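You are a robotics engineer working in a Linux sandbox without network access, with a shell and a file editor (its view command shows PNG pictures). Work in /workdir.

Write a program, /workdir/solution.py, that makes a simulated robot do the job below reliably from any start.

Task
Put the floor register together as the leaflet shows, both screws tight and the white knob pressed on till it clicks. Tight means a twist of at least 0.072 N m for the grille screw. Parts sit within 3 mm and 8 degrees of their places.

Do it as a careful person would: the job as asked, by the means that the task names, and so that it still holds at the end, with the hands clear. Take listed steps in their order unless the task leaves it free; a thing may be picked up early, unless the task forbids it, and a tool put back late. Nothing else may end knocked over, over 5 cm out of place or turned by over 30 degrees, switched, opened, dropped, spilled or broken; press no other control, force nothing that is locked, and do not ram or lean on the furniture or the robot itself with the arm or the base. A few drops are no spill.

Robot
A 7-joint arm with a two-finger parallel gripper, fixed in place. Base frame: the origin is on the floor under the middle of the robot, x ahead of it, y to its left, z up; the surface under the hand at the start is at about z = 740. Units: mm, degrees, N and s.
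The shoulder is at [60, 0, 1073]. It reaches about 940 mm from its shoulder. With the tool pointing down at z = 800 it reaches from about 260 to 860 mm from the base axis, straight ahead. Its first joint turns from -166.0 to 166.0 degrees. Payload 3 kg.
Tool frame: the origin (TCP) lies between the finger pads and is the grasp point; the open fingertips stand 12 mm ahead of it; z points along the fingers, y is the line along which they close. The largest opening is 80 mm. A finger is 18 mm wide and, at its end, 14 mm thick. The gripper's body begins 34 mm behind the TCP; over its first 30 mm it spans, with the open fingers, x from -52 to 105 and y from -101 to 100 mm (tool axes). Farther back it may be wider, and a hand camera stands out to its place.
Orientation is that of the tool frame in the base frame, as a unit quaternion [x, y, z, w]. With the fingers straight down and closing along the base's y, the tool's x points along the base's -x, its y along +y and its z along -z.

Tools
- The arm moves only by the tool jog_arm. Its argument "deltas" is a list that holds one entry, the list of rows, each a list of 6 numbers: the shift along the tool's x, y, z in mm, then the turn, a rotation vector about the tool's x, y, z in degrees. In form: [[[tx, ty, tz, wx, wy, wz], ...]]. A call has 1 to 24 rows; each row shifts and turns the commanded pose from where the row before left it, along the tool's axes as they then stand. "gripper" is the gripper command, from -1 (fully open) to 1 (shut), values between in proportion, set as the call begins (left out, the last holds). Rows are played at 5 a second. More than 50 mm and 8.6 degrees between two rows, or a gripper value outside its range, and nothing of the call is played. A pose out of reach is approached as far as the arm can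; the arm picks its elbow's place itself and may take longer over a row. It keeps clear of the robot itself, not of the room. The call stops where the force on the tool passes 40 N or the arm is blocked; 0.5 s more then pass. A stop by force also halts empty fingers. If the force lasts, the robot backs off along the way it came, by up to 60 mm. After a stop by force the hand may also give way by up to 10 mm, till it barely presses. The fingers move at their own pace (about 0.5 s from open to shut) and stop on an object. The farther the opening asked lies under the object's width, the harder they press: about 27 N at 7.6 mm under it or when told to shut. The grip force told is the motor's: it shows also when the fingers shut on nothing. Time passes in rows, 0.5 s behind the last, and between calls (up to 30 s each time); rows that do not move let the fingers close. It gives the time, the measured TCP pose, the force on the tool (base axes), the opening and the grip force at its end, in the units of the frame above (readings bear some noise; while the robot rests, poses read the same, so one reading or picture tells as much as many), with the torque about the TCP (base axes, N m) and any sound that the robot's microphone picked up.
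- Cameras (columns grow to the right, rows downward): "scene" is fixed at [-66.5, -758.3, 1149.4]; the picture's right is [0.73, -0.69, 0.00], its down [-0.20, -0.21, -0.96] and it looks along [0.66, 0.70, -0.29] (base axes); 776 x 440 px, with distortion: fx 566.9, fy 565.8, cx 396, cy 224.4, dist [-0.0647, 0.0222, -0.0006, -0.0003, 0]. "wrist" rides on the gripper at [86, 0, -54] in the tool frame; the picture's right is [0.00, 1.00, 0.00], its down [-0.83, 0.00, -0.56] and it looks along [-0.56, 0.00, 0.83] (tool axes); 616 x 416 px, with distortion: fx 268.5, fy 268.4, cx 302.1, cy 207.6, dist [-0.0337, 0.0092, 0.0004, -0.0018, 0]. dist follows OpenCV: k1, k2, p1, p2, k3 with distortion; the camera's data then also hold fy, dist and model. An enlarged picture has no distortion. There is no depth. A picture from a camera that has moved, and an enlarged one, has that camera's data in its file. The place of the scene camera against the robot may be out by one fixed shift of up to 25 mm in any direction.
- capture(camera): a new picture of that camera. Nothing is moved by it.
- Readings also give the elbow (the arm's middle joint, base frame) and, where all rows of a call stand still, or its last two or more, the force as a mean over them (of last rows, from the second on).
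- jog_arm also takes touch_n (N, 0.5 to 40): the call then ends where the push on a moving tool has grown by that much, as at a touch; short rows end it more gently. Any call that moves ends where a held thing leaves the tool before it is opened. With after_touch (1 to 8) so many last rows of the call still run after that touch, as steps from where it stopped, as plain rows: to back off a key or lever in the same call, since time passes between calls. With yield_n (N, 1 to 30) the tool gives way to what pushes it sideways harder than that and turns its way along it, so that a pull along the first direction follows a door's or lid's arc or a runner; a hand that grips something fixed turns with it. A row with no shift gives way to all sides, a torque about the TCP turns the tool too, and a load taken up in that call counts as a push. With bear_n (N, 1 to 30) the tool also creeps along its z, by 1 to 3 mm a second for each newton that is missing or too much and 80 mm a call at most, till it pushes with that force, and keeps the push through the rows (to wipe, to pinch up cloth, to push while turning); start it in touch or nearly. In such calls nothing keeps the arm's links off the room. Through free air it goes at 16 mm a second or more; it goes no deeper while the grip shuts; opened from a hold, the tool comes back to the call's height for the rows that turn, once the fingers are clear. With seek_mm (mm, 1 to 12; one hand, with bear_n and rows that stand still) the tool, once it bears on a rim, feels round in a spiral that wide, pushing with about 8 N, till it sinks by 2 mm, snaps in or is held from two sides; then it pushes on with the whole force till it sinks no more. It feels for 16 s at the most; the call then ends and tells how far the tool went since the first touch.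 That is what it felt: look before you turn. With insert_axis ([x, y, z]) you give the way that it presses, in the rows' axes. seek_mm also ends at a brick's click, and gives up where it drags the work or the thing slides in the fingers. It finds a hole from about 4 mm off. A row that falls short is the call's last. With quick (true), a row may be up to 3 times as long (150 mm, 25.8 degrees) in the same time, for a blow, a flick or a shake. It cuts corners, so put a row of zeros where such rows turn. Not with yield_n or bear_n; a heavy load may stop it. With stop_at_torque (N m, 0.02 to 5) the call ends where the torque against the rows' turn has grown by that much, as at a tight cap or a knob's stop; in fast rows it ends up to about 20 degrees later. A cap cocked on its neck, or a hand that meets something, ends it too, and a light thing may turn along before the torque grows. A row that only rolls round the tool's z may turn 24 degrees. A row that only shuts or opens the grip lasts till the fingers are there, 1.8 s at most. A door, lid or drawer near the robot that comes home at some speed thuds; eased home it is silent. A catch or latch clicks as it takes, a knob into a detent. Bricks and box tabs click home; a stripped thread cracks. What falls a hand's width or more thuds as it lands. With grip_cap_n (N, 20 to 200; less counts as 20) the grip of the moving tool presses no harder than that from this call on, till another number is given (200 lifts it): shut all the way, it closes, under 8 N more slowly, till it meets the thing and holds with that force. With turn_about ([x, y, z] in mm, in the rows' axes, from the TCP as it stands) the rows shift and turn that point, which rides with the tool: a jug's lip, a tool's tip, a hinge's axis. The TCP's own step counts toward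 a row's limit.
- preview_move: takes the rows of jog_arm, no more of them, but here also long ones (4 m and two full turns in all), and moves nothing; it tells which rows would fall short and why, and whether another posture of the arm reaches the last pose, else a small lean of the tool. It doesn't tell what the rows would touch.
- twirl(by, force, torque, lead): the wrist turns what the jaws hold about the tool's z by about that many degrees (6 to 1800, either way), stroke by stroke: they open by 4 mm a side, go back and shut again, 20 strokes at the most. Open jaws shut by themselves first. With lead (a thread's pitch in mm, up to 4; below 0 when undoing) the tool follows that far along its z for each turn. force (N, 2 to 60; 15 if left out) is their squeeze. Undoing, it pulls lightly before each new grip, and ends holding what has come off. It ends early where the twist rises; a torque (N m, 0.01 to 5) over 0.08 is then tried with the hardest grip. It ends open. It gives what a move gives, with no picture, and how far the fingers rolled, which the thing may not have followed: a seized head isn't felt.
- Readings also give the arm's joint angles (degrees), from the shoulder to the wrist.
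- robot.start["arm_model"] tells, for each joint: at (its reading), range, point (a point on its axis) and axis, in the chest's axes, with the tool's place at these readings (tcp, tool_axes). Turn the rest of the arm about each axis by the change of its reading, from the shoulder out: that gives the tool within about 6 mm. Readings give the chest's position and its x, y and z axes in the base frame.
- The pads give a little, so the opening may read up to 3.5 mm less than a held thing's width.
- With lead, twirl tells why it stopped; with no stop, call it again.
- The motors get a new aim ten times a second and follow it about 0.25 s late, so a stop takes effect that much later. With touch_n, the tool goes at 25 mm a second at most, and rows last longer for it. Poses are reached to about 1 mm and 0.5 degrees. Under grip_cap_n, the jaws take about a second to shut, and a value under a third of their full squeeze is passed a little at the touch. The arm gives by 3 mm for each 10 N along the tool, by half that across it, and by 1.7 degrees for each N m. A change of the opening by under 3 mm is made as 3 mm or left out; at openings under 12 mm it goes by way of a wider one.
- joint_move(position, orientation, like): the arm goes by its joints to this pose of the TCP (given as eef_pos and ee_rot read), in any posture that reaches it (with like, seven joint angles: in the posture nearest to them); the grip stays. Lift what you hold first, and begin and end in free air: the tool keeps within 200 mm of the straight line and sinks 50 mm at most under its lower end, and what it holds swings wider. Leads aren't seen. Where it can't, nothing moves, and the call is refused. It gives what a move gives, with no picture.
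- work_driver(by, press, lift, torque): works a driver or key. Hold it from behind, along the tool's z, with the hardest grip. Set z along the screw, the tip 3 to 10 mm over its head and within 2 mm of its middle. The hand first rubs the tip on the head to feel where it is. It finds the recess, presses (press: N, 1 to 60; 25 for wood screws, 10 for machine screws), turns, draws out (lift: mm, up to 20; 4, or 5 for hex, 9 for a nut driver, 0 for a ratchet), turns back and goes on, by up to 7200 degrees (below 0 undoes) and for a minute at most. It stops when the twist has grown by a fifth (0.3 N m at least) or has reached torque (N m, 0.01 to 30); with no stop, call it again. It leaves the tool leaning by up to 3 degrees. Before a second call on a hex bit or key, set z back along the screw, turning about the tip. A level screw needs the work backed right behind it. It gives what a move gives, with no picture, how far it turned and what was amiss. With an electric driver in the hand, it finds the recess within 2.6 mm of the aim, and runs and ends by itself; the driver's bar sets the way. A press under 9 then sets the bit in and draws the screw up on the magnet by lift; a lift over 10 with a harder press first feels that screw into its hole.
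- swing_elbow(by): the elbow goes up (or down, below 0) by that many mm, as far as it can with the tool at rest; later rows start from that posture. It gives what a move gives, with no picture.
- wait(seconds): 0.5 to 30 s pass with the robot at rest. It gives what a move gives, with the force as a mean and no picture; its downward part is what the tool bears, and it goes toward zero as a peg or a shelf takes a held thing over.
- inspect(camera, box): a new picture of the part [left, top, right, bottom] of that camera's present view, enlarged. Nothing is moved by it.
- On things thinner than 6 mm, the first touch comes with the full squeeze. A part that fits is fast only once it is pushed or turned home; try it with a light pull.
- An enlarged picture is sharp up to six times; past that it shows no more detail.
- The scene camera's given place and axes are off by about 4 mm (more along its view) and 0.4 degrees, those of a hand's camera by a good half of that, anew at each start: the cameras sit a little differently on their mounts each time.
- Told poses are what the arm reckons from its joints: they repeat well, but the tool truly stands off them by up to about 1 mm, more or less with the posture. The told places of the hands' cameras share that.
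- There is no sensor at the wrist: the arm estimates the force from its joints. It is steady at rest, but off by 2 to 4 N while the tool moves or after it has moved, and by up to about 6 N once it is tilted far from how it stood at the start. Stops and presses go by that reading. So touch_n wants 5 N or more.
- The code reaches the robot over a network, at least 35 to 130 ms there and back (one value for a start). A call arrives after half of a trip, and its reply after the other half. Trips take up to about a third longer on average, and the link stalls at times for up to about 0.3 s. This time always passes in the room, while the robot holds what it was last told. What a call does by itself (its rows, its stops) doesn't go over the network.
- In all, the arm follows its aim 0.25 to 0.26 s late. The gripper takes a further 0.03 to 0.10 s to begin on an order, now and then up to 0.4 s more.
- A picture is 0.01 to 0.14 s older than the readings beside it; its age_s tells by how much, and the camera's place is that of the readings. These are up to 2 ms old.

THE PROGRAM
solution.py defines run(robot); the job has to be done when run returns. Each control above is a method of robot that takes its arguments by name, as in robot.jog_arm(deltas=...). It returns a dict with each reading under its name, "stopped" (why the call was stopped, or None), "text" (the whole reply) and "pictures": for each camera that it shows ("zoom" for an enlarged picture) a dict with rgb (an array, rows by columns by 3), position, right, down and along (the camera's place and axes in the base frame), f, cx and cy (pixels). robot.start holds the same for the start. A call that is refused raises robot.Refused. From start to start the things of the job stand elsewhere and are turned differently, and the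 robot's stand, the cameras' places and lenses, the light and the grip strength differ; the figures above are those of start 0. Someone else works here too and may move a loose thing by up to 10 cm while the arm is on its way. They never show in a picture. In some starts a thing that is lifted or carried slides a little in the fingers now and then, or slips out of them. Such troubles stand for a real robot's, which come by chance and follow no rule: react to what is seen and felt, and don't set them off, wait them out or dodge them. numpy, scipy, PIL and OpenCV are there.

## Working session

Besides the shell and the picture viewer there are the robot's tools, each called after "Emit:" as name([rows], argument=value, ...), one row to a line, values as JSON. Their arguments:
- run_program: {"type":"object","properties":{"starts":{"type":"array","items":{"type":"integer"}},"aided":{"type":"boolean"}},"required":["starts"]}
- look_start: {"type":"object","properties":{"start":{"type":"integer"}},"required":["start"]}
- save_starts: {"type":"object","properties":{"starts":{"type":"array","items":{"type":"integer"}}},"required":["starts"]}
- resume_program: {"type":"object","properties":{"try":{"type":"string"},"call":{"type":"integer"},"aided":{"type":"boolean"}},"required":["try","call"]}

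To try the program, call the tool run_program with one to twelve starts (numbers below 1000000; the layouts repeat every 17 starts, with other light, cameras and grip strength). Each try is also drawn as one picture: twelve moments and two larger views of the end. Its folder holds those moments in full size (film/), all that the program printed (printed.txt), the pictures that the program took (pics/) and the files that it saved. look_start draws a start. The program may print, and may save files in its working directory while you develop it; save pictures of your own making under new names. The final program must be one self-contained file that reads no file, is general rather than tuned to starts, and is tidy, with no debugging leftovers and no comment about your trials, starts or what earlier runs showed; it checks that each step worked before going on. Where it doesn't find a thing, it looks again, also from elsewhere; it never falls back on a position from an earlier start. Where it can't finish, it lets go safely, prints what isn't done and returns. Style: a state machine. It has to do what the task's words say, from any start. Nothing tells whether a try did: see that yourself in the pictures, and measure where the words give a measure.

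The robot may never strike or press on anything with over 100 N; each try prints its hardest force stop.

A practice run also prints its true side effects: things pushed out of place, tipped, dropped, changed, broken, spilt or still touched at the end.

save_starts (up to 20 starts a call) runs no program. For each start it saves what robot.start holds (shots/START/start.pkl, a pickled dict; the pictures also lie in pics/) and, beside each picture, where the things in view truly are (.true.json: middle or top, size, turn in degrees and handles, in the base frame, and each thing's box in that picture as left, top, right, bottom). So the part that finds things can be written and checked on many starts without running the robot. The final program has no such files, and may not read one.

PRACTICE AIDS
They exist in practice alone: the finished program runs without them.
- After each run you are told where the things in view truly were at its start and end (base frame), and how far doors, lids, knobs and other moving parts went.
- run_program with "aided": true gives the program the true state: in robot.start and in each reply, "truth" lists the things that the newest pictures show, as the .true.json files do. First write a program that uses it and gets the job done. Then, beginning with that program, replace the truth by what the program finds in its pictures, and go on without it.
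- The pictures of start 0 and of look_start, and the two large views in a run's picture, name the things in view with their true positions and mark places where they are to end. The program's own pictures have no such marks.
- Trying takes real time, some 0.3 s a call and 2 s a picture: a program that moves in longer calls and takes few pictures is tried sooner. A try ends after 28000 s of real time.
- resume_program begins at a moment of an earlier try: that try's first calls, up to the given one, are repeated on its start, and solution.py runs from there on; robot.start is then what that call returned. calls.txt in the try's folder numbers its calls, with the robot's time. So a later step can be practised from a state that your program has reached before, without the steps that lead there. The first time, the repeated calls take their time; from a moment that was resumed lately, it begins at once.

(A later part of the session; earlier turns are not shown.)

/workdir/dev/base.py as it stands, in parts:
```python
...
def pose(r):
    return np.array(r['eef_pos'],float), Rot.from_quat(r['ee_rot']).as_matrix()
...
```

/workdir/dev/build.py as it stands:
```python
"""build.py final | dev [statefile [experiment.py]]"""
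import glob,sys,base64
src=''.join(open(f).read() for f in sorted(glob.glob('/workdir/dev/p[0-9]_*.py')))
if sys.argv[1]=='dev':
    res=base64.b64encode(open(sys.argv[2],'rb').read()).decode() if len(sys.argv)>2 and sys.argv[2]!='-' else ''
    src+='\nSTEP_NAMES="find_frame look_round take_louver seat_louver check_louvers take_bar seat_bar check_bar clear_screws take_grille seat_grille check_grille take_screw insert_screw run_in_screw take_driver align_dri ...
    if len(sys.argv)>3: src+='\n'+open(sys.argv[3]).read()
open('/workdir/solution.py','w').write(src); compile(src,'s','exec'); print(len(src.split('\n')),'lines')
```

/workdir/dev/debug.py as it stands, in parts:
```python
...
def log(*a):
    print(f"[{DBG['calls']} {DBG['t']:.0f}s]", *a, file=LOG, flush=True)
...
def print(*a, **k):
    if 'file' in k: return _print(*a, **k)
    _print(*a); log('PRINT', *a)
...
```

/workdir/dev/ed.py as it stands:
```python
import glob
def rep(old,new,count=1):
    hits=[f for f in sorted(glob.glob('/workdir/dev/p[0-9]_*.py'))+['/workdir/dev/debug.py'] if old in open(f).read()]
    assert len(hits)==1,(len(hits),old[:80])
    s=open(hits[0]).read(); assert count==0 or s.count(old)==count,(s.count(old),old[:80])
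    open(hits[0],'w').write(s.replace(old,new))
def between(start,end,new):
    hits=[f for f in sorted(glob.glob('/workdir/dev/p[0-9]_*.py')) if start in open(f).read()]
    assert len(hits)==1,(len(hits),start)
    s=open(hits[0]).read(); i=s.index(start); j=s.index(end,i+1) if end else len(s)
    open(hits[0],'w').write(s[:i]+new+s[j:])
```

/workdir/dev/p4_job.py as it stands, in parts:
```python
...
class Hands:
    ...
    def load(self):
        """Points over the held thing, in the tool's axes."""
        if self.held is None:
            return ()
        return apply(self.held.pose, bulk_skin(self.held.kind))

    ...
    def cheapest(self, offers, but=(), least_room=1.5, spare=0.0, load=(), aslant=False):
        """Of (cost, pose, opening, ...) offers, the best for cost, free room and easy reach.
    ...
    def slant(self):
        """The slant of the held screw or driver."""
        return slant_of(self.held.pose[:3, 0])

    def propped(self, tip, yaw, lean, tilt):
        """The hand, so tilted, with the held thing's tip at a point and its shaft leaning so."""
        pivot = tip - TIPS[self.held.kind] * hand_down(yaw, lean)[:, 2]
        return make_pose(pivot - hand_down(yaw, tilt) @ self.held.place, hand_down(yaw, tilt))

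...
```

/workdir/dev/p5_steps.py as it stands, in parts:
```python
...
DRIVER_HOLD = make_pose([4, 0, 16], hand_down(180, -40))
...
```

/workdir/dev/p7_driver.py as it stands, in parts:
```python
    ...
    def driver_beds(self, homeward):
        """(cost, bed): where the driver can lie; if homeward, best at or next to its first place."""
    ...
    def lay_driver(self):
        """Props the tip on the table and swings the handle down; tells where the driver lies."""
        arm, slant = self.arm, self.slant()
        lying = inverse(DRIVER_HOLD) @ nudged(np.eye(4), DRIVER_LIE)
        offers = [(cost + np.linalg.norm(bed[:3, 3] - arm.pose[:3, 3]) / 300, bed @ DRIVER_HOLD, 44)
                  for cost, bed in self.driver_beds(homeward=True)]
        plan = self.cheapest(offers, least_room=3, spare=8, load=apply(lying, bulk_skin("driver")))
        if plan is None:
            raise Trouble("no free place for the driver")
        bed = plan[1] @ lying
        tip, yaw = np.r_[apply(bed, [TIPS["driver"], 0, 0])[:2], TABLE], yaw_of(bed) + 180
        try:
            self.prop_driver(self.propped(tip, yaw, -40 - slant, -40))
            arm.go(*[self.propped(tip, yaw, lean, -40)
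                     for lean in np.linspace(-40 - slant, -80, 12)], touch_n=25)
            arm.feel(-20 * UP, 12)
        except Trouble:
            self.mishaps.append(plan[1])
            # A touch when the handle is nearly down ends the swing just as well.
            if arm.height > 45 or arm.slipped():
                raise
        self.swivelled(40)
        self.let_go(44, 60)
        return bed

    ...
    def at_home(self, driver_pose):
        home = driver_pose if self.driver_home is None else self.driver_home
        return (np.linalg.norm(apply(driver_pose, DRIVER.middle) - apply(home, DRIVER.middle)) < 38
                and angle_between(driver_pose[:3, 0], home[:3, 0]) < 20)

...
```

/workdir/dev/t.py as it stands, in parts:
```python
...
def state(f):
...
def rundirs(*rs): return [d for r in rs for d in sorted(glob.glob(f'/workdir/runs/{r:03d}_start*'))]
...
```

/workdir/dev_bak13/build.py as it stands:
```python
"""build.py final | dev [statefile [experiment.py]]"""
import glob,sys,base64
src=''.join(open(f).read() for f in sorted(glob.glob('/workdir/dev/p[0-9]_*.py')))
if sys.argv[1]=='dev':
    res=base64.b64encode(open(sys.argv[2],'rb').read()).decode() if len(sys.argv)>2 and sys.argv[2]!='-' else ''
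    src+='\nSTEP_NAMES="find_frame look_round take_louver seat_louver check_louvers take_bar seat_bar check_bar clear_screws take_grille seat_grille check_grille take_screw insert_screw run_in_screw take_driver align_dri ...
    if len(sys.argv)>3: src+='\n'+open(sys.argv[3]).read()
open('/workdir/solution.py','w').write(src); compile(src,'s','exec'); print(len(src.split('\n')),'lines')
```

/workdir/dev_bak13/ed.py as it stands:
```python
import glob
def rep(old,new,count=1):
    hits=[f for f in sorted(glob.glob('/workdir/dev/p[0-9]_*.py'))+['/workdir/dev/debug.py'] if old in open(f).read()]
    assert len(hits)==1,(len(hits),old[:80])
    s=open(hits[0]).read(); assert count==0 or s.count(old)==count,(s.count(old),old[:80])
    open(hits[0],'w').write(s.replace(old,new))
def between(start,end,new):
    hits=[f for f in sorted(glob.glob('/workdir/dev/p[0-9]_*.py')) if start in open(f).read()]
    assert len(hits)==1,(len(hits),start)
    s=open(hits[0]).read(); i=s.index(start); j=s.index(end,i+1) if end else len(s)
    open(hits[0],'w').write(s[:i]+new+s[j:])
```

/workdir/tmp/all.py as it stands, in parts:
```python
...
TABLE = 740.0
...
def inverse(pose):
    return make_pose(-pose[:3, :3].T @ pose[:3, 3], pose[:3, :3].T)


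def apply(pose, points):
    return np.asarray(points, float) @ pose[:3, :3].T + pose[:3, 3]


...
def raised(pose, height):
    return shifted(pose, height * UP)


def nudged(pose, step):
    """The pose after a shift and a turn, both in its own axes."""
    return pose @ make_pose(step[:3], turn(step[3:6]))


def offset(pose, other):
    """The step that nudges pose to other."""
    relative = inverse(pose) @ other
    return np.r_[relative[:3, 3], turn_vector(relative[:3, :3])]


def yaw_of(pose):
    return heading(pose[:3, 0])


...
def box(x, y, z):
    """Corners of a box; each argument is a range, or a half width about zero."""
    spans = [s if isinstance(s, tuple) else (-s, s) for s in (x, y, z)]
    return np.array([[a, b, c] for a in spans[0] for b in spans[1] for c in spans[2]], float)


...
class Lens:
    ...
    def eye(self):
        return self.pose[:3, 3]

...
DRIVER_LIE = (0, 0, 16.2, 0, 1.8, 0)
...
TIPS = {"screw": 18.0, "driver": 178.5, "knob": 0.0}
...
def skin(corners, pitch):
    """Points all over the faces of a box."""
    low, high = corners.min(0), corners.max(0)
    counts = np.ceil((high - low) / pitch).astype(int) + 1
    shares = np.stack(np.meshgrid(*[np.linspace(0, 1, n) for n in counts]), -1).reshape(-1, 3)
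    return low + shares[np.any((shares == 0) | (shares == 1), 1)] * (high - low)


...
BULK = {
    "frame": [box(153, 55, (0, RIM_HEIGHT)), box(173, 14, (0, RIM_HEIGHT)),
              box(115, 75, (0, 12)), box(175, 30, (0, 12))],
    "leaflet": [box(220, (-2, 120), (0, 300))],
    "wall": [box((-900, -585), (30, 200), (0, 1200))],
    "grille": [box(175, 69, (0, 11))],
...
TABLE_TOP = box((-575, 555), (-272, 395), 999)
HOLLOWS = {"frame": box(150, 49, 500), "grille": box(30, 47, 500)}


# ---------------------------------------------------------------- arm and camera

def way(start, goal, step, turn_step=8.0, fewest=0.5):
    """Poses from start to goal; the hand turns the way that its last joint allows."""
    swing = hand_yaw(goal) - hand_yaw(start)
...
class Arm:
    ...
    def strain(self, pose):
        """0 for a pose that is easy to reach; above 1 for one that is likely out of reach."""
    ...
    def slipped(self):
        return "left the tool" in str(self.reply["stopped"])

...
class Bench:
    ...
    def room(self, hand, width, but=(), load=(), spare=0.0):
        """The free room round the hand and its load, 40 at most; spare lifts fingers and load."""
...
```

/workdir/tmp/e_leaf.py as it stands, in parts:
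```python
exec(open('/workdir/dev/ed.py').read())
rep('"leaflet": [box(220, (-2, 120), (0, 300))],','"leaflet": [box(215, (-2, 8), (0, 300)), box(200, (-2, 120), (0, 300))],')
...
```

```bash
cd /workdir && python3 - <<'E'
exec(open('/workdir/dev/ed.py').read())
rep('''HOLLOWS = {"frame": box(150, 49, 500), "grille": box(30, 47, 500)}
''','''HOLLOWS = {"frame": box(150, 49, 500), "grille": box(30, 47, 500)}


def bulk_skin(kind):
    """Points over a kind of thing, in its own axes."""
    return np.concatenate([skin(corners, 10) for corners in BULK[kind]])
''')
rep('''            if arm.height > 45 or arm.slipped():
''','''            if np.linalg.norm(offset(arm.pose, plan[1])[:3]) > 35 or arm.slipped():
''')
E
sed -i 's/lay_stray clear_slot"/lay_stray clear_slot fetch_driver"/' dev/build.py
python3 dev/build.py final && python3 dev/lint.py | grep -v "unused local"; python3 - <<'E'
exec(open('/workdir/dev/t.py').read())
import re
for d in rundirs(76,68):
    L=[l for l in open(d+'/log.txt') if 'STEP return_driver' in l]
    if not L: continue
    c=int(L[-1][1:].split()[0]); job=state(f'{d}/state{c}.pkl'); job.arm.width=32
    t=time.time()
    lying = inverse(DRIVER_HOLD) @ nudged(np.eye(4), DRIVER_LIE)
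    offers = [(cost + np.linalg.norm(bed[:3, 3] - job.arm.pose[:3, 3]) / 300, bed @ DRIVER_HOLD, 44) for cost, bed in job.driver_beds(homeward=True)]
    plan = job.cheapest(offers, least_room=3, spare=8, load=apply(lying, bulk_skin("driver")))
    bed=plan[1]@lying; tip,yaw=np.r_[apply(bed, [TIPS["driver"], 0, 0])[:2], TABLE], yaw_of(bed) + 180
    prop=raised(job.propped(tip,yaw,-40-job.slant(),-40),25)
    print(d[-3:],int(d[-3:])%17,round(plan[0],1),offset(job.driver_home,bed),job.at_home(bed),'strain',round(job.arm.strain(plan[1]),2),round(job.arm.strain(prop),2),'room',round(job.bench.room(plan[1],44),1),round(job.bench.room(prop,32,load=job.load()),1),'end',offset(plan[1],job.propped(tip,yaw,-80,-40))[:3],round(time.time()-t,2))
E
```

```text
2830 lines
used once: []
unknown attrs: {'TONES'}
long lines 0 of 2829
257 2 -31.7 [ 0.    0.   -0.03  0.08  0.    0.  ] True strain 0.73 1.17 room 17.8 21.2 end [ 8.63  0.02 -9.39] 0.2
258 3 -28.6 [ 0.    9.   -0.03  0.23  0.   -6.  ] True strain 0.85 0.05 room 17.8 21.2 end [ 8.73  0.01 -9.76] 0.19
259 4 -34.9 [ 0.    0.   -0.02  0.04  0.    0.  ] True strain 0 0.17 room 17.8 21.2 end [ 8.72  0.02 -8.69] 0.22
260 5 -34.9 [-0.  -0.   0.   0.1  0.   0. ] True strain 0 0 room 17.8 21.2 end [ 8.67  0.01 -9.78] 0.21
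261 6 -33.8 [-0.   -9.    0.12  0.16  0.01  0.  ] True strain 0 0 room 4.9 21.2 end [ 8.67 -0.01 -8.21] 0.21
262 7 -34.6 [ 0.   -9.   -0.02  0.04  0.    0.  ] True strain 0 0 room 2.4 21.2 end [ 8.61 -0.05 -7.79] 0.21
263 8 -34.7 [ 0.    0.   -0.03  0.01  0.    0.  ] True strain 0.24 0.62 room 17.8 21.3 end [ 8.62 -0.   -9.4 ] 0.19
264 9 -33.2 [ 0.    0.   -0.04  0.08  0.    0.  ] True strain 0.54 0.35 room 17.8 21.1 end [  8.62   0.   -11.84] 0.19
265 10 -33.8 [-0.   -9.    0.02  0.04  0.    0.  ] True strain 0 0 room 8.0 21.2 end [  8.64  -0.   -11.48] 0.21
266 11 -35.0 [ 0.    0.   -0.04  0.05  0.    0.  ] True strain 0 0 room 8.9 21.2 end [ 8.66 -0.04 -8.4 ] 0.21
267 12 -33.6 [ 0.    0.   -0.02  0.04  0.    0.  ] True strain 0.48 0.9 room 17.8 21.2 end [  8.56  -0.02 -14.31] 0.19
268 13 -33.1 [-0.   -0.    0.    0.05  0.    0.  ] True strain 0.56 0.98 room 17.8 21.3 end [ 8.56 -0.02 -9.2 ] 0.2Traceback (most recent call last):
  File "<stdin>", line 4, in <module>
FileNotFoundError: [Errno 2] No such file or directory: '/workdir/runs/068_start233/log.txt'
```

Emit:
run_program(starts=[273,279,281,282,283,284,285,286,287,288,289,290])

```text
start 273: the program ran to its end; ended at 1567 s after 717 calls; force stops 2, the hardest at 40 N; side effects: none; picture: runs/079_start273/film.png
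truly, at the start (base frame, mm): louver middle [400.0, 294.0, 750.0], turned -92.0 degrees; louver middle [406.0, 361.0, 750.0], turned -91.0 degrees; louver middle [402.0, 431.0, 750.0], turned -89.0 degrees; louver middle [390.0, 534.0, 750.0], turned -15.0 degrees; louver middle [563.0, 535.0, 750.0], turned -54.0 degrees; louver middle [639.0, 314.0, 750.0], turned -173.0 degrees; louver middle [524.0, 323.0, 750.0], turned 179.0 degrees; tie bar middle [565.0, -329.0, 772.0], turned -91.0 degrees; floor grille middle [354.0, 72.0, 745.0], turned -88.0 degrees; grille screw middle [464.0, -22.0, 743.0], turned -169.0 degrees; slide knob middle [723.0, -288.0, 749.0], turned 21.0 degrees
truly, at the end (base frame, mm): louver middle [545.0, 8.0, 762.0], turned -90.0 degrees; louver middle [545.0, 50.0, 762.0], turned -90.0 degrees; louver middle [546.0, 92.0, 762.0], turned -90.0 degrees; louver middle [545.0, -34.0, 762.0], turned -90.0 degrees; louver middle [545.0, 134.0, 762.0], turned -90.0 degrees; louver middle [546.0, 176.0, 762.0], turned -90.0 degrees; louver middle [544.0, -76.0, 762.0], turned -90.0 degrees; tie bar middle [545.0, 50.0, 786.0], turned -90.0 degrees; floor grille middle [545.0, 49.0, 795.0], turned 90.0 degrees; grille screw middle [544.0, -113.0, 795.0], turned 58.0 degrees; grille screw middle [546.0, 213.0, 795.0], turned -56.0 degrees; slide knob middle [545.0, 50.0, 812.0], turned 118.0 degrees; register frame middle [545.0, 50.0, 768.0], turned -90.0 degrees; leaflet middle [795.0, 42.0, 873.0], turned -91.0 degrees; screw block middle [490.0, -240.0, 749.0], turned -90.0 degrees; cross screwdriver middle [332.0, -295.0, 755.0], turned -93.0 degrees
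take_louver: the arm stopped: stopped in row 5: the held thing left the tool; the commanded pose is now the measured one
clear_screws: the arm stopped: stopped in row 22: the held thing left the tool; the commanded pose is now the measured one

start 279: the program ran to its end; ended at 1462 s after 692 calls; force stops 0; side effects: none; picture: runs/079_start279/film.png
truly, at the start (base frame, mm): louver middle [291.0, 545.0, 750.0], turned 159.0 degrees; louver middle [161.0, 532.0, 750.0], turned -41.0 degrees; louver middle [128.0, 431.0, 750.0], turned 47.0 degrees; louver middle [92.0, 662.0, 750.0], turned 69.0 degrees; louver middle [429.0, 620.0, 750.0], turned -129.0 degrees; louver middle [340.0, 780.0, 750.0], turned 145.0 degrees; louver middle [183.0, 777.0, 750.0], turned 2.0 degrees; tie bar middle [758.0, 226.0, 772.0], turned -44.0 degrees; floor grille middle [401.0, 282.0, 745.0], turned -50.0 degrees; grille screw middle [744.0, 69.0, 743.0], turned -136.0 degrees; slide knob middle [818.0, 266.0, 749.0], turned -124.0 degrees; screw block middle [658.0, 177.0, 749.0], turned -45.0 degrees; register frame middle [491.0, 421.0, 768.0], turned -45.0 degrees; cross screwdriver middle [676.0, 73.0, 755.0], turned -49.0 degrees; slotted block middle [758.0, 226.0, 749.0], turned -44.0 degrees
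truly, at the end (base frame, mm): louver middle [433.0, 480.0, 762.0], turned -45.0 degrees; louver middle [403.0, 509.0, 762.0], turned -45.0 degrees; louver middle [552.0, 361.0, 762.0], turned -45.0 degrees; louver middle [581.0, 331.0, 762.0], turned -45.0 degrees; louver middle [462.0, 451.0, 762.0], turned -45.0 degrees; louver middle [522.0, 391.0, 762.0], turned -45.0 degrees; louver middle [492.0, 421.0, 762.0], turned -45.0 degrees; tie bar middle [492.0, 421.0, 786.0], turned 135.0 degrees; floor grille middle [491.0, 421.0, 795.0], turned -45.0 degrees; grille screw middle [377.0, 536.0, 795.0], turned -167.0 degrees; grille screw middle [607.0, 305.0, 795.0], turned 171.0 degrees; slide knob middle [492.0, 421.0, 812.0], turned -10.0 degrees; register frame middle [492.0, 420.0, 768.0], turned -45.0 degrees; leaflet middle [681.0, 603.0, 873.0], turned -42.0 degrees; screw block middle [658.0, 177.0, 749.0], turned -45.0 degrees; slotted block middle [758.0, 225.0, 749.0], turned -44.0 degrees
take_driver: the driver does not lie handy
take_knob: the knob does not stand handy

start 281: the program ran to its end; ended at 1225 s after 550 calls; force stops 0; side effects: none; picture: runs/079_start281/film.png
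truly, at the start (base frame, mm): louver middle [420.0, 240.0, 750.0], turned -101.0 degrees; louver middle [410.0, 363.0, 750.0], turned -96.0 degrees; louver middle [314.0, 390.0, 750.0], turned 173.0 degrees; louver middle [411.0, 488.0, 750.0], turned 93.0 degrees; louver middle [562.0, 223.0, 750.0], turned -83.0 degrees; louver middle [540.0, 345.0, 750.0], turned -90.0 degrees; louver middle [592.0, 438.0, 750.0], turned 161.0 degrees; tie bar middle [676.0, -345.0, 772.0], turned -76.0 degrees; floor grille middle [380.0, 2.0, 745.0], turned -91.0 degrees; grille screw middle [398.0, -88.0, 751.0], turned -51.0 degrees; grille screw middle [340.0, -207.0, 743.0], turned -175.0 degrees; slide knob middle [564.0, -452.0, 749.0], turned -12.0 degrees; register frame middle [545.0, 0.0, 768.0], turned -90.0 degrees; leaflet middle [810.0, 84.0, 873.0], turned -91.0 degrees
truly, at the end (base frame, mm): louver middle [545.0, 84.0, 762.0], turned -90.0 degrees; louver middle [545.0, 42.0, 762.0], turned -90.0 degrees; louver middle [545.0, 0.0, 762.0], turned -90.0 degrees; louver middle [545.0, -84.0, 762.0], turned -90.0 degrees; louver middle [545.0, -42.0, 762.0], turned -90.0 degrees; louver middle [545.0, 126.0, 762.0], turned -90.0 degrees; louver middle [545.0, -126.0, 762.0], turned -90.0 degrees; tie bar middle [545.0, 0.0, 786.0], turned 90.0 degrees; floor grille middle [545.0, -1.0, 795.0], turned 90.0 degrees; grille screw middle [544.0, -163.0, 795.0], turned -92.0 degrees; grille screw middle [546.0, 163.0, 795.0], turned -94.0 degrees; slide knob middle [545.0, 0.0, 812.0], turned 102.0 degrees; register frame middle [545.0, 0.0, 768.0], turned -90.0 degrees; leaflet middle [810.0, 84.0, 873.0], turned -91.0 degrees; screw block middle [490.0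, -290.0, 749.0], turned -90.0 degrees; cross screwdriver middle [358.0, -341.0, 755.0], turned -90.0 degrees

start 282: the program ran to its end; ended at 1478 s after 771 calls; force stops 0; side effects: none; picture: runs/079_start282/film.png
truly, at the start (base frame, mm): louver middle [402.0, 328.0, 750.0], turned -83.0 degrees; louver middle [481.0, 446.0, 750.0], turned -88.0 degrees; louver middle [524.0, 583.0, 750.0], turned -133.0 degrees; louver middle [352.0, 441.0, 750.0], turned 143.0 degrees; louver middle [511.0, 342.0, 750.0], turned 25.0 degrees; louver middle [362.0, 583.0, 750.0], turned 64.0 degrees; louver middle [643.0, 354.0, 750.0], turned -156.0 degrees; tie bar middle [566.0, -289.0, 772.0], turned -81.0 degrees; floor grille middle [397.0, 87.0, 745.0], turned -90.0 degrees; grille screw middle [642.0, -244.0, 743.0], turned -99.0 degrees; grille screw middle [658.0, -354.0, 743.0], turned -17.0 degrees; slide knob middle [754.0, -251.0, 749.0], turned -102.0 degrees; register frame middle [545.0, 100.0, 768.0], turned -90.0 degrees; leaflet middle [753.0, 15.0, 873.0], turned -89.0 degrees; screw block middle [490.0, -190.0, 749.0], turned -90.0 degrees; cross screwdriver middle [380.0, -284.0, 755.0], turned -120.0 degrees
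truly, at the end (base frame, mm): louver middle [545.0, 183.0, 762.0], turned -90.0 degrees; louver middle [545.0, 225.0, 762.0], turned -90.0 degrees; louver middle [545.0, 99.0, 762.0], turned -90.0 degrees; louver middle [544.0, -27.0, 762.0], turned -90.0 degrees; louver middle [545.0, 57.0, 762.0], turned -90.0 degrees; louver middle [545.0, 15.0, 762.0], turned -90.0 degrees; louver middle [545.0, 141.0, 762.0], turned -90.0 degrees; tie bar middle [545.0, 99.0, 786.0], turned 90.0 degrees; floor grille middle [545.0, 100.0, 795.0], turned -90.0 degrees; grille screw middle [545.0, -63.0, 795.0], turned 116.0 degrees; grille screw middle [545.0, 263.0, 795.0], turned -95.0 degrees; slide knob middle [545.0, 99.0, 812.0], turned -108.0 degrees; register frame middle [545.0, 100.0, 768.0], turned -90.0 degrees; leaflet middle [753.0, 15.0, 873.0], turned -89.0 degrees; screw block middle [497.0, -202.0, 749.0], turned -90.0 degrees
seat_louver: the arm stopped: stopped in row 8: the held thing left the tool; the commanded pose is now the measured one
return_driver: the arm stopped: stopped in row 22: the held thing left the tool; the commanded pose is now the measured one
take_knob: the knob does not stand handy
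lay_stray: the arm stopped: stopped in row 12: the held thing left the tool; the commanded pose is now the measured one

start 283: the program ran to its end; ended at 1505 s after 723 calls; force stops 0; side effects: none; picture: runs/079_start283/film.png
truly, at the start (base frame, mm): louver middle [516.0, -21.0, 750.0], turned -127.0 degrees; louver middle [555.0, 143.0, 750.0], turned -47.0 degrees; louver middle [607.0, 96.0, 750.0], turned -50.0 degrees; louver middle [701.0, 137.0, 750.0], turned -138.0 degrees; louver middle [778.0, 77.0, 750.0], turned 126.0 degrees; louver middle [671.0, -53.0, 750.0], turned -5.0 degrees; louver middle [756.0, -147.0, 750.0], turned 175.0 degrees; tie bar middle [219.0, -581.0, 772.0], turned -125.0 degrees; floor grille middle [351.0, -184.0, 745.0], turned -142.0 degrees; grille screw middle [285.0, -173.0, 754.0], turned -79.0 degrees; slide knob middle [324.0, -449.0, 749.0], turned -38.0 degrees
truly, at the end (base frame, mm): louver middle [462.0, -308.0, 762.0], turned -135.0 degrees; louver middle [522.0, -249.0, 762.0], turned -135.0 degrees; louver middle [551.0, -219.0, 762.0], turned -135.0 degrees; louver middle [581.0, -190.0, 762.0], turned -135.0 degrees; louver middle [492.0, -279.0, 762.0], turned -135.0 degrees; louver middle [402.0, -367.0, 762.0], turned -135.0 degrees; louver middle [432.0, -338.0, 762.0], turned -135.0 degrees; tie bar middle [492.0, -279.0, 786.0], turned 45.0 degrees; floor grille middle [492.0, -278.0, 795.0], turned -135.0 degrees; grille screw middle [376.0, -394.0, 795.0], turned -92.0 degrees; grille screw middle [608.0, -164.0, 795.0], turned -154.0 degrees; slide knob middle [492.0, -279.0, 812.0], turned -30.0 degrees; register frame middle [492.0, -279.0, 768.0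], turned -135.0 degrees; leaflet middle [598.0, -459.0, 873.0], turned -128.0 degrees; screw block middle [247.0, -445.0, 749.0], turned -135.0 degrees; cross screwdriver middle [128.0, -441.0, 755.0], turned -144.0 degrees
take_louver: the arm stopped: stopped in row 5: the held thing left the tool; the commanded pose is now the measured one
take_louver: the louver is not where it was
seat_louver: the arm stopped: stopped in row 8: the held thing left the tool; the commanded pose is now the measured one
insert_screw: the arm stopped: stopped in row 24: the held thing left the tool; the commanded pose is now the measured one

start 284: the program ran to its end; ended at 1459 s after 670 calls; force stops 0; side effects: none; picture: runs/079_start284/film.png
truly, at the start (base frame, mm): louver middle [487.0, 535.0, 750.0], turned 157.0 degrees; louver middle [353.0, 334.0, 750.0], turned -15.0 degrees; louver middle [671.0, 276.0, 750.0], turned -7.0 degrees; louver middle [374.0, 496.0, 750.0], turned -18.0 degrees; louver middle [497.0, 277.0, 750.0], turned -103.0 degrees; louver middle [524.0, 352.0, 750.0], turned -90.0 degrees; louver middle [619.0, 477.0, 750.0], turned -53.0 degrees; tie bar middle [575.0, -278.0, 772.0], turned -92.0 degrees; floor grille middle [393.0, 31.0, 745.0], turned -93.0 degrees; grille screw middle [668.0, -34.0, 743.0], turned -123.0 degrees; grille screw middle [463.0, -326.0, 743.0], turned 93.0 degrees; slide knob middle [636.0, -106.0, 749.0], turned -104.0 degrees; cross screwdriver middle [320.0, -289.0, 755.0], turned -97.0 degrees; screw block middle [490.0, -240.0, 749.0], turned -90.0 degrees; register frame middle [545.0, 50.0, 768.0], turned -90.0 degrees; slotted block middle [575.0, -278.0, 749.0], turned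 -92.0 degrees
truly, at the end (base frame, mm): louver middle [545.0, 7.0, 762.0], turned -90.0 degrees; louver middle [544.0, 91.0, 762.0], turned -90.0 degrees; louver middle [545.0, -77.0, 762.0], turned -90.0 degrees; louver middle [544.0, 49.0, 762.0], turned -90.0 degrees; louver middle [544.0, -35.0, 762.0], turned -90.0 degrees; louver middle [545.0, 175.0, 762.0], turned -90.0 degrees; louver middle [545.0, 133.0, 762.0], turned -90.0 degrees; tie bar middle [545.0, 49.0, 786.0], turned -90.0 degrees; floor grille middle [545.0, 49.0, 795.0], turned -90.0 degrees; grille screw middle [544.0, 213.0, 795.0], turned -58.0 degrees; grille screw middle [545.0, -113.0, 795.0], turned 92.0 degrees; slide knob middle [545.0, 49.0, 812.0], turned 133.0 degrees; register frame middle [545.0, 50.0, 768.0], turned -90.0 degrees; leaflet middle [819.0, 74.0, 873.0], turned -92.0 degrees; screw block middle [490.0, -240.0, 749.0], turned -90.0 degrees; slotted block middle [574.0, -278.0, 749.0], turned -91.0 degrees
take_knob: the knob does not stand handy

start 285: the program ran to its end; ended at 1769 s after 857 calls; force stops 0; side effects: none; picture: runs/079_start285/film.png
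truly, at the start (base frame, mm): louver middle [384.0, 322.0, 750.0], turned 109.0 degrees; louver middle [498.0, 448.0, 750.0], turned -92.0 degrees; louver middle [345.0, 485.0, 750.0], turned -110.0 degrees; louver middle [500.0, 588.0, 750.0], turned -136.0 degrees; louver middle [496.0, 345.0, 750.0], turned 154.0 degrees; louver middle [660.0, 358.0, 750.0], turned 2.0 degrees; louver middle [590.0, 357.0, 750.0], turned -12.0 degrees; tie bar middle [601.0, -258.0, 772.0], turned -85.0 degrees; floor grille middle [380.0, 61.0, 745.0], turned -97.0 degrees; grille screw middle [390.0, -328.0, 743.0], turned -106.0 degrees; grille screw middle [631.0, 2.0, 743.0], turned 21.0 degrees; slide knob middle [774.0, -211.0, 749.0], turned -164.0 degrees; register frame middle [545.0, 100.0, 768.0], turned -90.0 degrees
truly, at the end (base frame, mm): louver middle [545.0, -26.0, 762.0], turned -90.0 degrees; louver middle [545.0, 226.0, 762.0], turned -90.0 degrees; louver middle [545.0, 142.0, 762.0], turned -90.0 degrees; louver middle [545.0, 184.0, 762.0], turned -90.0 degrees; louver middle [545.0, 100.0, 762.0], turned -90.0 degrees; louver middle [545.0, 16.0, 762.0], turned -90.0 degrees; louver middle [545.0, 58.0, 762.0], turned -91.0 degrees; tie bar middle [545.0, 100.0, 786.0], turned 90.0 degrees; floor grille middle [546.0, 100.0, 795.0], turned -90.0 degrees; grille screw middle [546.0, 263.0, 795.0], turned 148.0 degrees; grille screw middle [544.0, -63.0, 795.0], turned -146.0 degrees; slide knob middle [545.0, 100.0, 812.0], turned -73.0 degrees; register frame middle [545.0, 100.0, 768.0], turned -90.0 degrees; leaflet middle [810.0, 169.0, 873.0], turned -85.0 degrees; screw block middle [490.0, -190.0, 749.0], turned -90.0 degrees; cross screwdriver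 middle [337.0, -253.0, 755.0], turned -92.0 degrees
take_louver: the arm stopped: stopped in row 5: the held thing left the tool; the commanded pose is now the measured one
seat_louver: the arm stopped: stopped in row 19: the held thing left the tool; the commanded pose is now the measured one
clear_screws: something is in the way of the screw
clear_screws: something is in the way of the screw
clear_screws: something is in the way of the screw
insert_screw: the arm stopped: stopped in row 24: the held thing left the tool; the commanded pose is now the measured one

start 286: the program ran to its end; ended at 1416 s after 651 calls; force stops 1, the hardest at 40 N; side effects: none; picture: runs/079_start286/film.png
truly, at the start (base frame, mm): louver middle [460.0, 284.0, 750.0], turned -84.0 degrees; louver middle [476.0, 359.0, 750.0], turned -86.0 degrees; louver middle [360.0, 320.0, 750.0], turned -11.0 degrees; louver middle [463.0, 481.0, 750.0], turned 64.0 degrees; louver middle [573.0, 526.0, 750.0], turned -16.0 degrees; louver middle [611.0, 397.0, 750.0], turned -89.0 degrees; louver middle [773.0, 327.0, 750.0], turned 99.0 degrees; tie bar middle [707.0, -301.0, 772.0], turned -93.0 degrees; floor grille middle [443.0, 55.0, 745.0], turned -87.0 degrees; grille screw middle [383.0, -90.0, 753.0], turned -144.0 degrees; grille screw middle [648.0, -215.0, 743.0], turned -95.0 degrees; slide knob middle [474.0, -172.0, 749.0], turned 37.0 degrees; register frame middle [595.0, 50.0, 768.0], turned -90.0 degrees; leaflet middle [850.0, 42.0, 873.0], turned -89.0 degrees
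truly, at the end (base frame, mm): louver middle [596.0, 92.0, 762.0], turned -90.0 degrees; louver middle [596.0, 50.0, 762.0], turned -90.0 degrees; louver middle [595.0, 8.0, 762.0], turned -91.0 degrees; louver middle [595.0, -76.0, 762.0], turned -90.0 degrees; louver middle [596.0, 134.0, 762.0], turned -90.0 degrees; louver middle [596.0, 176.0, 762.0], turned -90.0 degrees; louver middle [595.0, -34.0, 762.0], turned -90.0 degrees; tie bar middle [596.0, 50.0, 786.0], turned -91.0 degrees; floor grille middle [595.0, 49.0, 795.0], turned -90.0 degrees; grille screw middle [594.0, -113.0, 795.0], turned -149.0 degrees; grille screw middle [596.0, 213.0, 795.0], turned -92.0 degrees; slide knob middle [596.0, 50.0, 812.0], turned 131.0 degrees; register frame middle [595.0, 50.0, 768.0], turned -90.0 degrees; leaflet middle [850.0, 42.0, 873.0], turned -89.0 degrees; screw block middle [540.0, -240.0, 749.0], turned -90.0 degrees

start 287: the program ran to its end; ended at 1395 s after 694 calls; force stops 0; side effects: none; picture: runs/079_start287/film.png
truly, at the start (base frame, mm): louver middle [343.0, 277.0, 750.0], turned -112.0 degrees; louver middle [397.0, 376.0, 750.0], turned -73.0 degrees; louver middle [421.0, 493.0, 750.0], turned -73.0 degrees; louver middle [360.0, 566.0, 750.0], turned -87.0 degrees; louver middle [654.0, 243.0, 750.0], turned -19.0 degrees; louver middle [495.0, 291.0, 750.0], turned -92.0 degrees; louver middle [594.0, 405.0, 750.0], turned -17.0 degrees; tie bar middle [582.0, -346.0, 772.0], turned -90.0 degrees; floor grille middle [369.0, 45.0, 745.0], turned -87.0 degrees; grille screw middle [485.0, -373.0, 743.0], turned -105.0 degrees; grille screw middle [645.0, -88.0, 743.0], turned 174.0 degrees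; slide knob middle [749.0, -312.0, 749.0], turned -167.0 degrees; register frame middle [545.0, 50.0, 768.0], turned -90.0 degrees; screw block middle [490.0, -240.0, 749.0], turned -90.0 degrees; cross screwdriver middle [337.0, -284.0, 755.0], turned -74.0 degrees
truly, at the end (base frame, mm): louver middle [545.0, 7.0, 762.0], turned -90.0 degrees; louver middle [546.0, 49.0, 762.0], turned -90.0 degrees; louver middle [546.0, 133.0, 762.0], turned -90.0 degrees; louver middle [545.0, 91.0, 762.0], turned -90.0 degrees; louver middle [544.0, -77.0, 762.0], turned -90.0 degrees; louver middle [545.0, -35.0, 762.0], turned -90.0 degrees; louver middle [546.0, 175.0, 762.0], turned -90.0 degrees; tie bar middle [546.0, 49.0, 786.0], turned 90.0 degrees; floor grille middle [545.0, 49.0, 795.0], turned 90.0 degrees; grille screw middle [545.0, 213.0, 795.0], turned -53.0 degrees; grille screw middle [544.0, -113.0, 795.0], turned 88.0 degrees; slide knob middle [546.0, 49.0, 812.0], turned -113.0 degrees; register frame middle [545.0, 50.0, 768.0], turned -90.0 degrees; leaflet middle [809.0, 9.0, 873.0], turned -90.0 degrees; screw block middle [490.0, -240.0, 749.0], turned -90.0 degrees; cross screwdriver middle [337.0, -283.0, 755.0], turned -81.0 degrees
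align_driver: the arm stopped: stopped in row 3: the held thing left the tool; the commanded pose is now the measured one
return_driver: the arm stopped: stopped in row 3: the held thing left the tool; the commanded pose is now the measured one

start 288: the program ran to its end; ended at 1398 s after 675 calls; force stops 0; side effects: none; picture: runs/079_start288/film.png
truly, at the start (base frame, mm): louver middle [353.0, 407.0, 750.0], turned -84.0 degrees; louver middle [342.0, 487.0, 750.0], turned -87.0 degrees; louver middle [330.0, 578.0, 750.0], turned 87.0 degrees; louver middle [385.0, 648.0, 750.0], turned -93.0 degrees; louver middle [556.0, 460.0, 750.0], turned -93.0 degrees; louver middle [613.0, 636.0, 750.0], turned 173.0 degrees; louver middle [459.0, 716.0, 750.0], turned -94.0 degrees; tie bar middle [584.0, -152.0, 772.0], turned -91.0 degrees; floor grille middle [363.0, 188.0, 745.0], turned -91.0 degrees; grille screw middle [436.0, 19.0, 743.0], turned -15.0 degrees; grille screw middle [343.0, 127.0, 754.0], turned 96.0 degrees; slide knob middle [438.0, -196.0, 749.0], turned -5.0 degrees; register frame middle [545.0, 200.0, 768.0], turned -90.0 degrees; screw block middle [490.0, -90.0, 749.0], turned -90.0 degrees; cross screwdriver middle [341.0, -174.0, 755.0], turned -94.0 degrees
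truly, at the end (base frame, mm): louver middle [545.0, 242.0, 762.0], turned -90.0 degrees; louver middle [545.0, 284.0, 762.0], turned -90.0 degrees; louver middle [545.0, 74.0, 762.0], turned -90.0 degrees; louver middle [545.0, 326.0, 762.0], turned -90.0 degrees; louver middle [545.0, 200.0, 762.0], turned -90.0 degrees; louver middle [545.0, 116.0, 762.0], turned -90.0 degrees; louver middle [545.0, 158.0, 762.0], turned -90.0 degrees; tie bar middle [545.0, 201.0, 786.0], turned -90.0 degrees; floor grille middle [545.0, 201.0, 795.0], turned -90.0 degrees; grille screw middle [545.0, 37.0, 795.0], turned -160.0 degrees; grille screw middle [545.0, 363.0, 795.0], turned 172.0 degrees; slide knob middle [545.0, 201.0, 812.0], turned 93.0 degrees; register frame middle [545.0, 200.0, 768.0], turned -90.0 degrees; leaflet middle [781.0, 102.0, 873.0], turned -89.0 degrees; screw block middle [490.0, -90.0, 749.0], turned -90.0 degrees; slotted block middle [584.0, -152.0, 749.0], turned -91.0 degrees
take_louver: no louver lies handy
clear_screws: the fingers missed the screw

start 289: the program ran to its end; ended at 1197 s after 559 calls; force stops 0; side effects: none; picture: runs/079_start289/film.png
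truly, at the start (base frame, mm): louver middle [441.0, 244.0, 750.0], turned -100.0 degrees; louver middle [470.0, 352.0, 750.0], turned -12.0 degrees; louver middle [382.0, 431.0, 750.0], turned 5.0 degrees; louver middle [496.0, 496.0, 750.0], turned -97.0 degrees; louver middle [652.0, 516.0, 750.0], turned -4.0 degrees; louver middle [687.0, 314.0, 750.0], turned 178.0 degrees; louver middle [592.0, 370.0, 750.0], turned 55.0 degrees; tie bar middle [724.0, -330.0, 772.0], turned -78.0 degrees; floor grille middle [430.0, 14.0, 745.0], turned -82.0 degrees; grille screw middle [697.0, -75.0, 744.0], turned -172.0 degrees; grille screw middle [485.0, -121.0, 754.0], turned 120.0 degrees; slide knob middle [588.0, -339.0, 749.0], turned 116.0 degrees; register frame middle [595.0, 50.0, 768.0], turned -90.0 degrees
truly, at the end (base frame, mm): louver middle [594.0, -34.0, 762.0], turned -90.0 degrees; louver middle [596.0, 134.0, 762.0], turned -90.0 degrees; louver middle [595.0, 50.0, 762.0], turned -90.0 degrees; louver middle [595.0, 92.0, 762.0], turned -90.0 degrees; louver middle [595.0, 8.0, 762.0], turned -90.0 degrees; louver middle [596.0, 176.0, 762.0], turned -90.0 degrees; louver middle [594.0, -76.0, 762.0], turned -90.0 degrees; tie bar middle [595.0, 50.0, 786.0], turned 90.0 degrees; floor grille middle [595.0, 49.0, 795.0], turned -90.0 degrees; grille screw middle [595.0, 213.0, 795.0], turned -92.0 degrees; grille screw middle [594.0, -113.0, 795.0], turned 120.0 degrees; slide knob middle [595.0, 50.0, 812.0], turned -138.0 degrees; register frame middle [595.0, 50.0, 768.0], turned -90.0 degrees; leaflet middle [867.0, 34.0, 873.0], turned -89.0 degrees; screw block middle [540.0, -240.0, 749.0], turned -90.0 degrees; cross screwdriver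 middle [405.0, -296.0, 755.0], turned -84.0 degrees

start 290: the program ran to its end; ended at 1178 s after 541 calls; force stops 0; side effects: none; picture: runs/079_start290/film.png
truly, at the start (base frame, mm): louver middle [400.0, 294.0, 750.0], turned -92.0 degrees; louver middle [406.0, 361.0, 750.0], turned -91.0 degrees; louver middle [402.0, 431.0, 750.0], turned -89.0 degrees; louver middle [390.0, 534.0, 750.0], turned -15.0 degrees; louver middle [563.0, 535.0, 750.0], turned -54.0 degrees; louver middle [639.0, 314.0, 750.0], turned -173.0 degrees; louver middle [524.0, 323.0, 750.0], turned 179.0 degrees; tie bar middle [565.0, -329.0, 772.0], turned -91.0 degrees; floor grille middle [354.0, 72.0, 745.0], turned -88.0 degrees; grille screw middle [464.0, -22.0, 743.0], turned -169.0 degrees; grille screw middle [616.0, -395.0, 743.0], turned -72.0 degrees; slide knob middle [723.0, -288.0, 749.0], turned 21.0 degrees; register frame middle [545.0, 50.0, 768.0], turned -90.0 degrees; leaflet middle [795.0, 42.0, 873.0], turned -91.0 degrees; screw block middle [490.0, -240.0, 749.0], turned -90.0 degrees
truly, at the end (base frame, mm): louver middle [545.0, 50.0, 762.0], turned -90.0 degrees; louver middle [545.0, 8.0, 762.0], turned -90.0 degrees; louver middle [544.0, 134.0, 762.0], turned -90.0 degrees; louver middle [545.0, 92.0, 762.0], turned -90.0 degrees; louver middle [544.0, 176.0, 762.0], turned -90.0 degrees; louver middle [545.0, -34.0, 762.0], turned -90.0 degrees; louver middle [545.0, -76.0, 762.0], turned -90.0 degrees; tie bar middle [545.0, 49.0, 786.0], turned -90.0 degrees; floor grille middle [545.0, 49.0, 795.0], turned 90.0 degrees; grille screw middle [544.0, -113.0, 795.0], turned 55.0 degrees; grille screw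 middle [545.0, 213.0, 795.0], turned -55.0 degrees; slide knob middle [545.0, 49.0, 812.0], turned 118.0 degrees; register frame middle [545.0, 50.0, 768.0], turned -90.0 degrees; leaflet middle [795.0, 42.0, 873.0], turned -91.0 degrees; screw block middle [490.0, -240.0, 749.0], turned -90.0 degrees; cross screwdriver middle [332.0, -294.0, 755.0], turned -92.0 degrees
```

```bash
cd /workdir && cmp solution.py runs/079_start290/solution.py && echo same-file; grep -l "Not done" runs/079_start*/printed.txt; for d in runs/079_start*; do echo -n "${d: -3}: driver calls $(grep -c work_driver $d/calls.txt), slips $(grep -c 'left the tool' $d/printed.txt); "; done; echo; grep -n -i -E "open\(|pickle|imwrite|truth|debug|trial|start [0-9]" solution.py; python3 - <<'E'
import cv2,glob,numpy as np
rows=[]
for s in (279,282,284,286,288):
    fs=sorted(glob.glob(f'/workdir/runs/079_start{s}/film/*.png'))
    pair=[cv2.resize(cv2.imread(f),(700,397)) for f in (fs[0],fs[-1])]
    for im,t in zip(pair,('start','end')): cv2.putText(im,f'{s} {t}',(8,28),0,.9,(0,0,255),2)
    rows.append(np.hstack(pair))
cv2.imwrite('/workdir/tmp/a.png',np.vstack(rows))
ends=[]
for d in sorted(glob.glob('/workdir/runs/079_start*')):
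    im=cv2.imread(d+'/film.png'); im=cv2.resize(im[600:,660:],(465,300)); cv2.putText(im,d[-3:],(8,28),0,.9,(0,0,255),2); ends.append(im)
cv2.imwrite('/workdir/tmp/b.png',np.vstack([np.hstack(ends[k:k+3]) for k in range(0,12,3)]))
E
```

```text
same-file
273: driver calls 5, slips 2; 279: driver calls 3, slips 0; 281: driver calls 3, slips 0; 282: driver calls 2, slips 3; 283: driver calls 3, slips 3; 284: driver calls 4, slips 0; 285: driver calls 4, slips 3; 286: driver calls 4, slips 0; 287: driver calls 3, slips 2; 288: driver calls 2, slips 0; 289: driver calls 2, slips 0; 290: driver calls 2, slips 0; 
```

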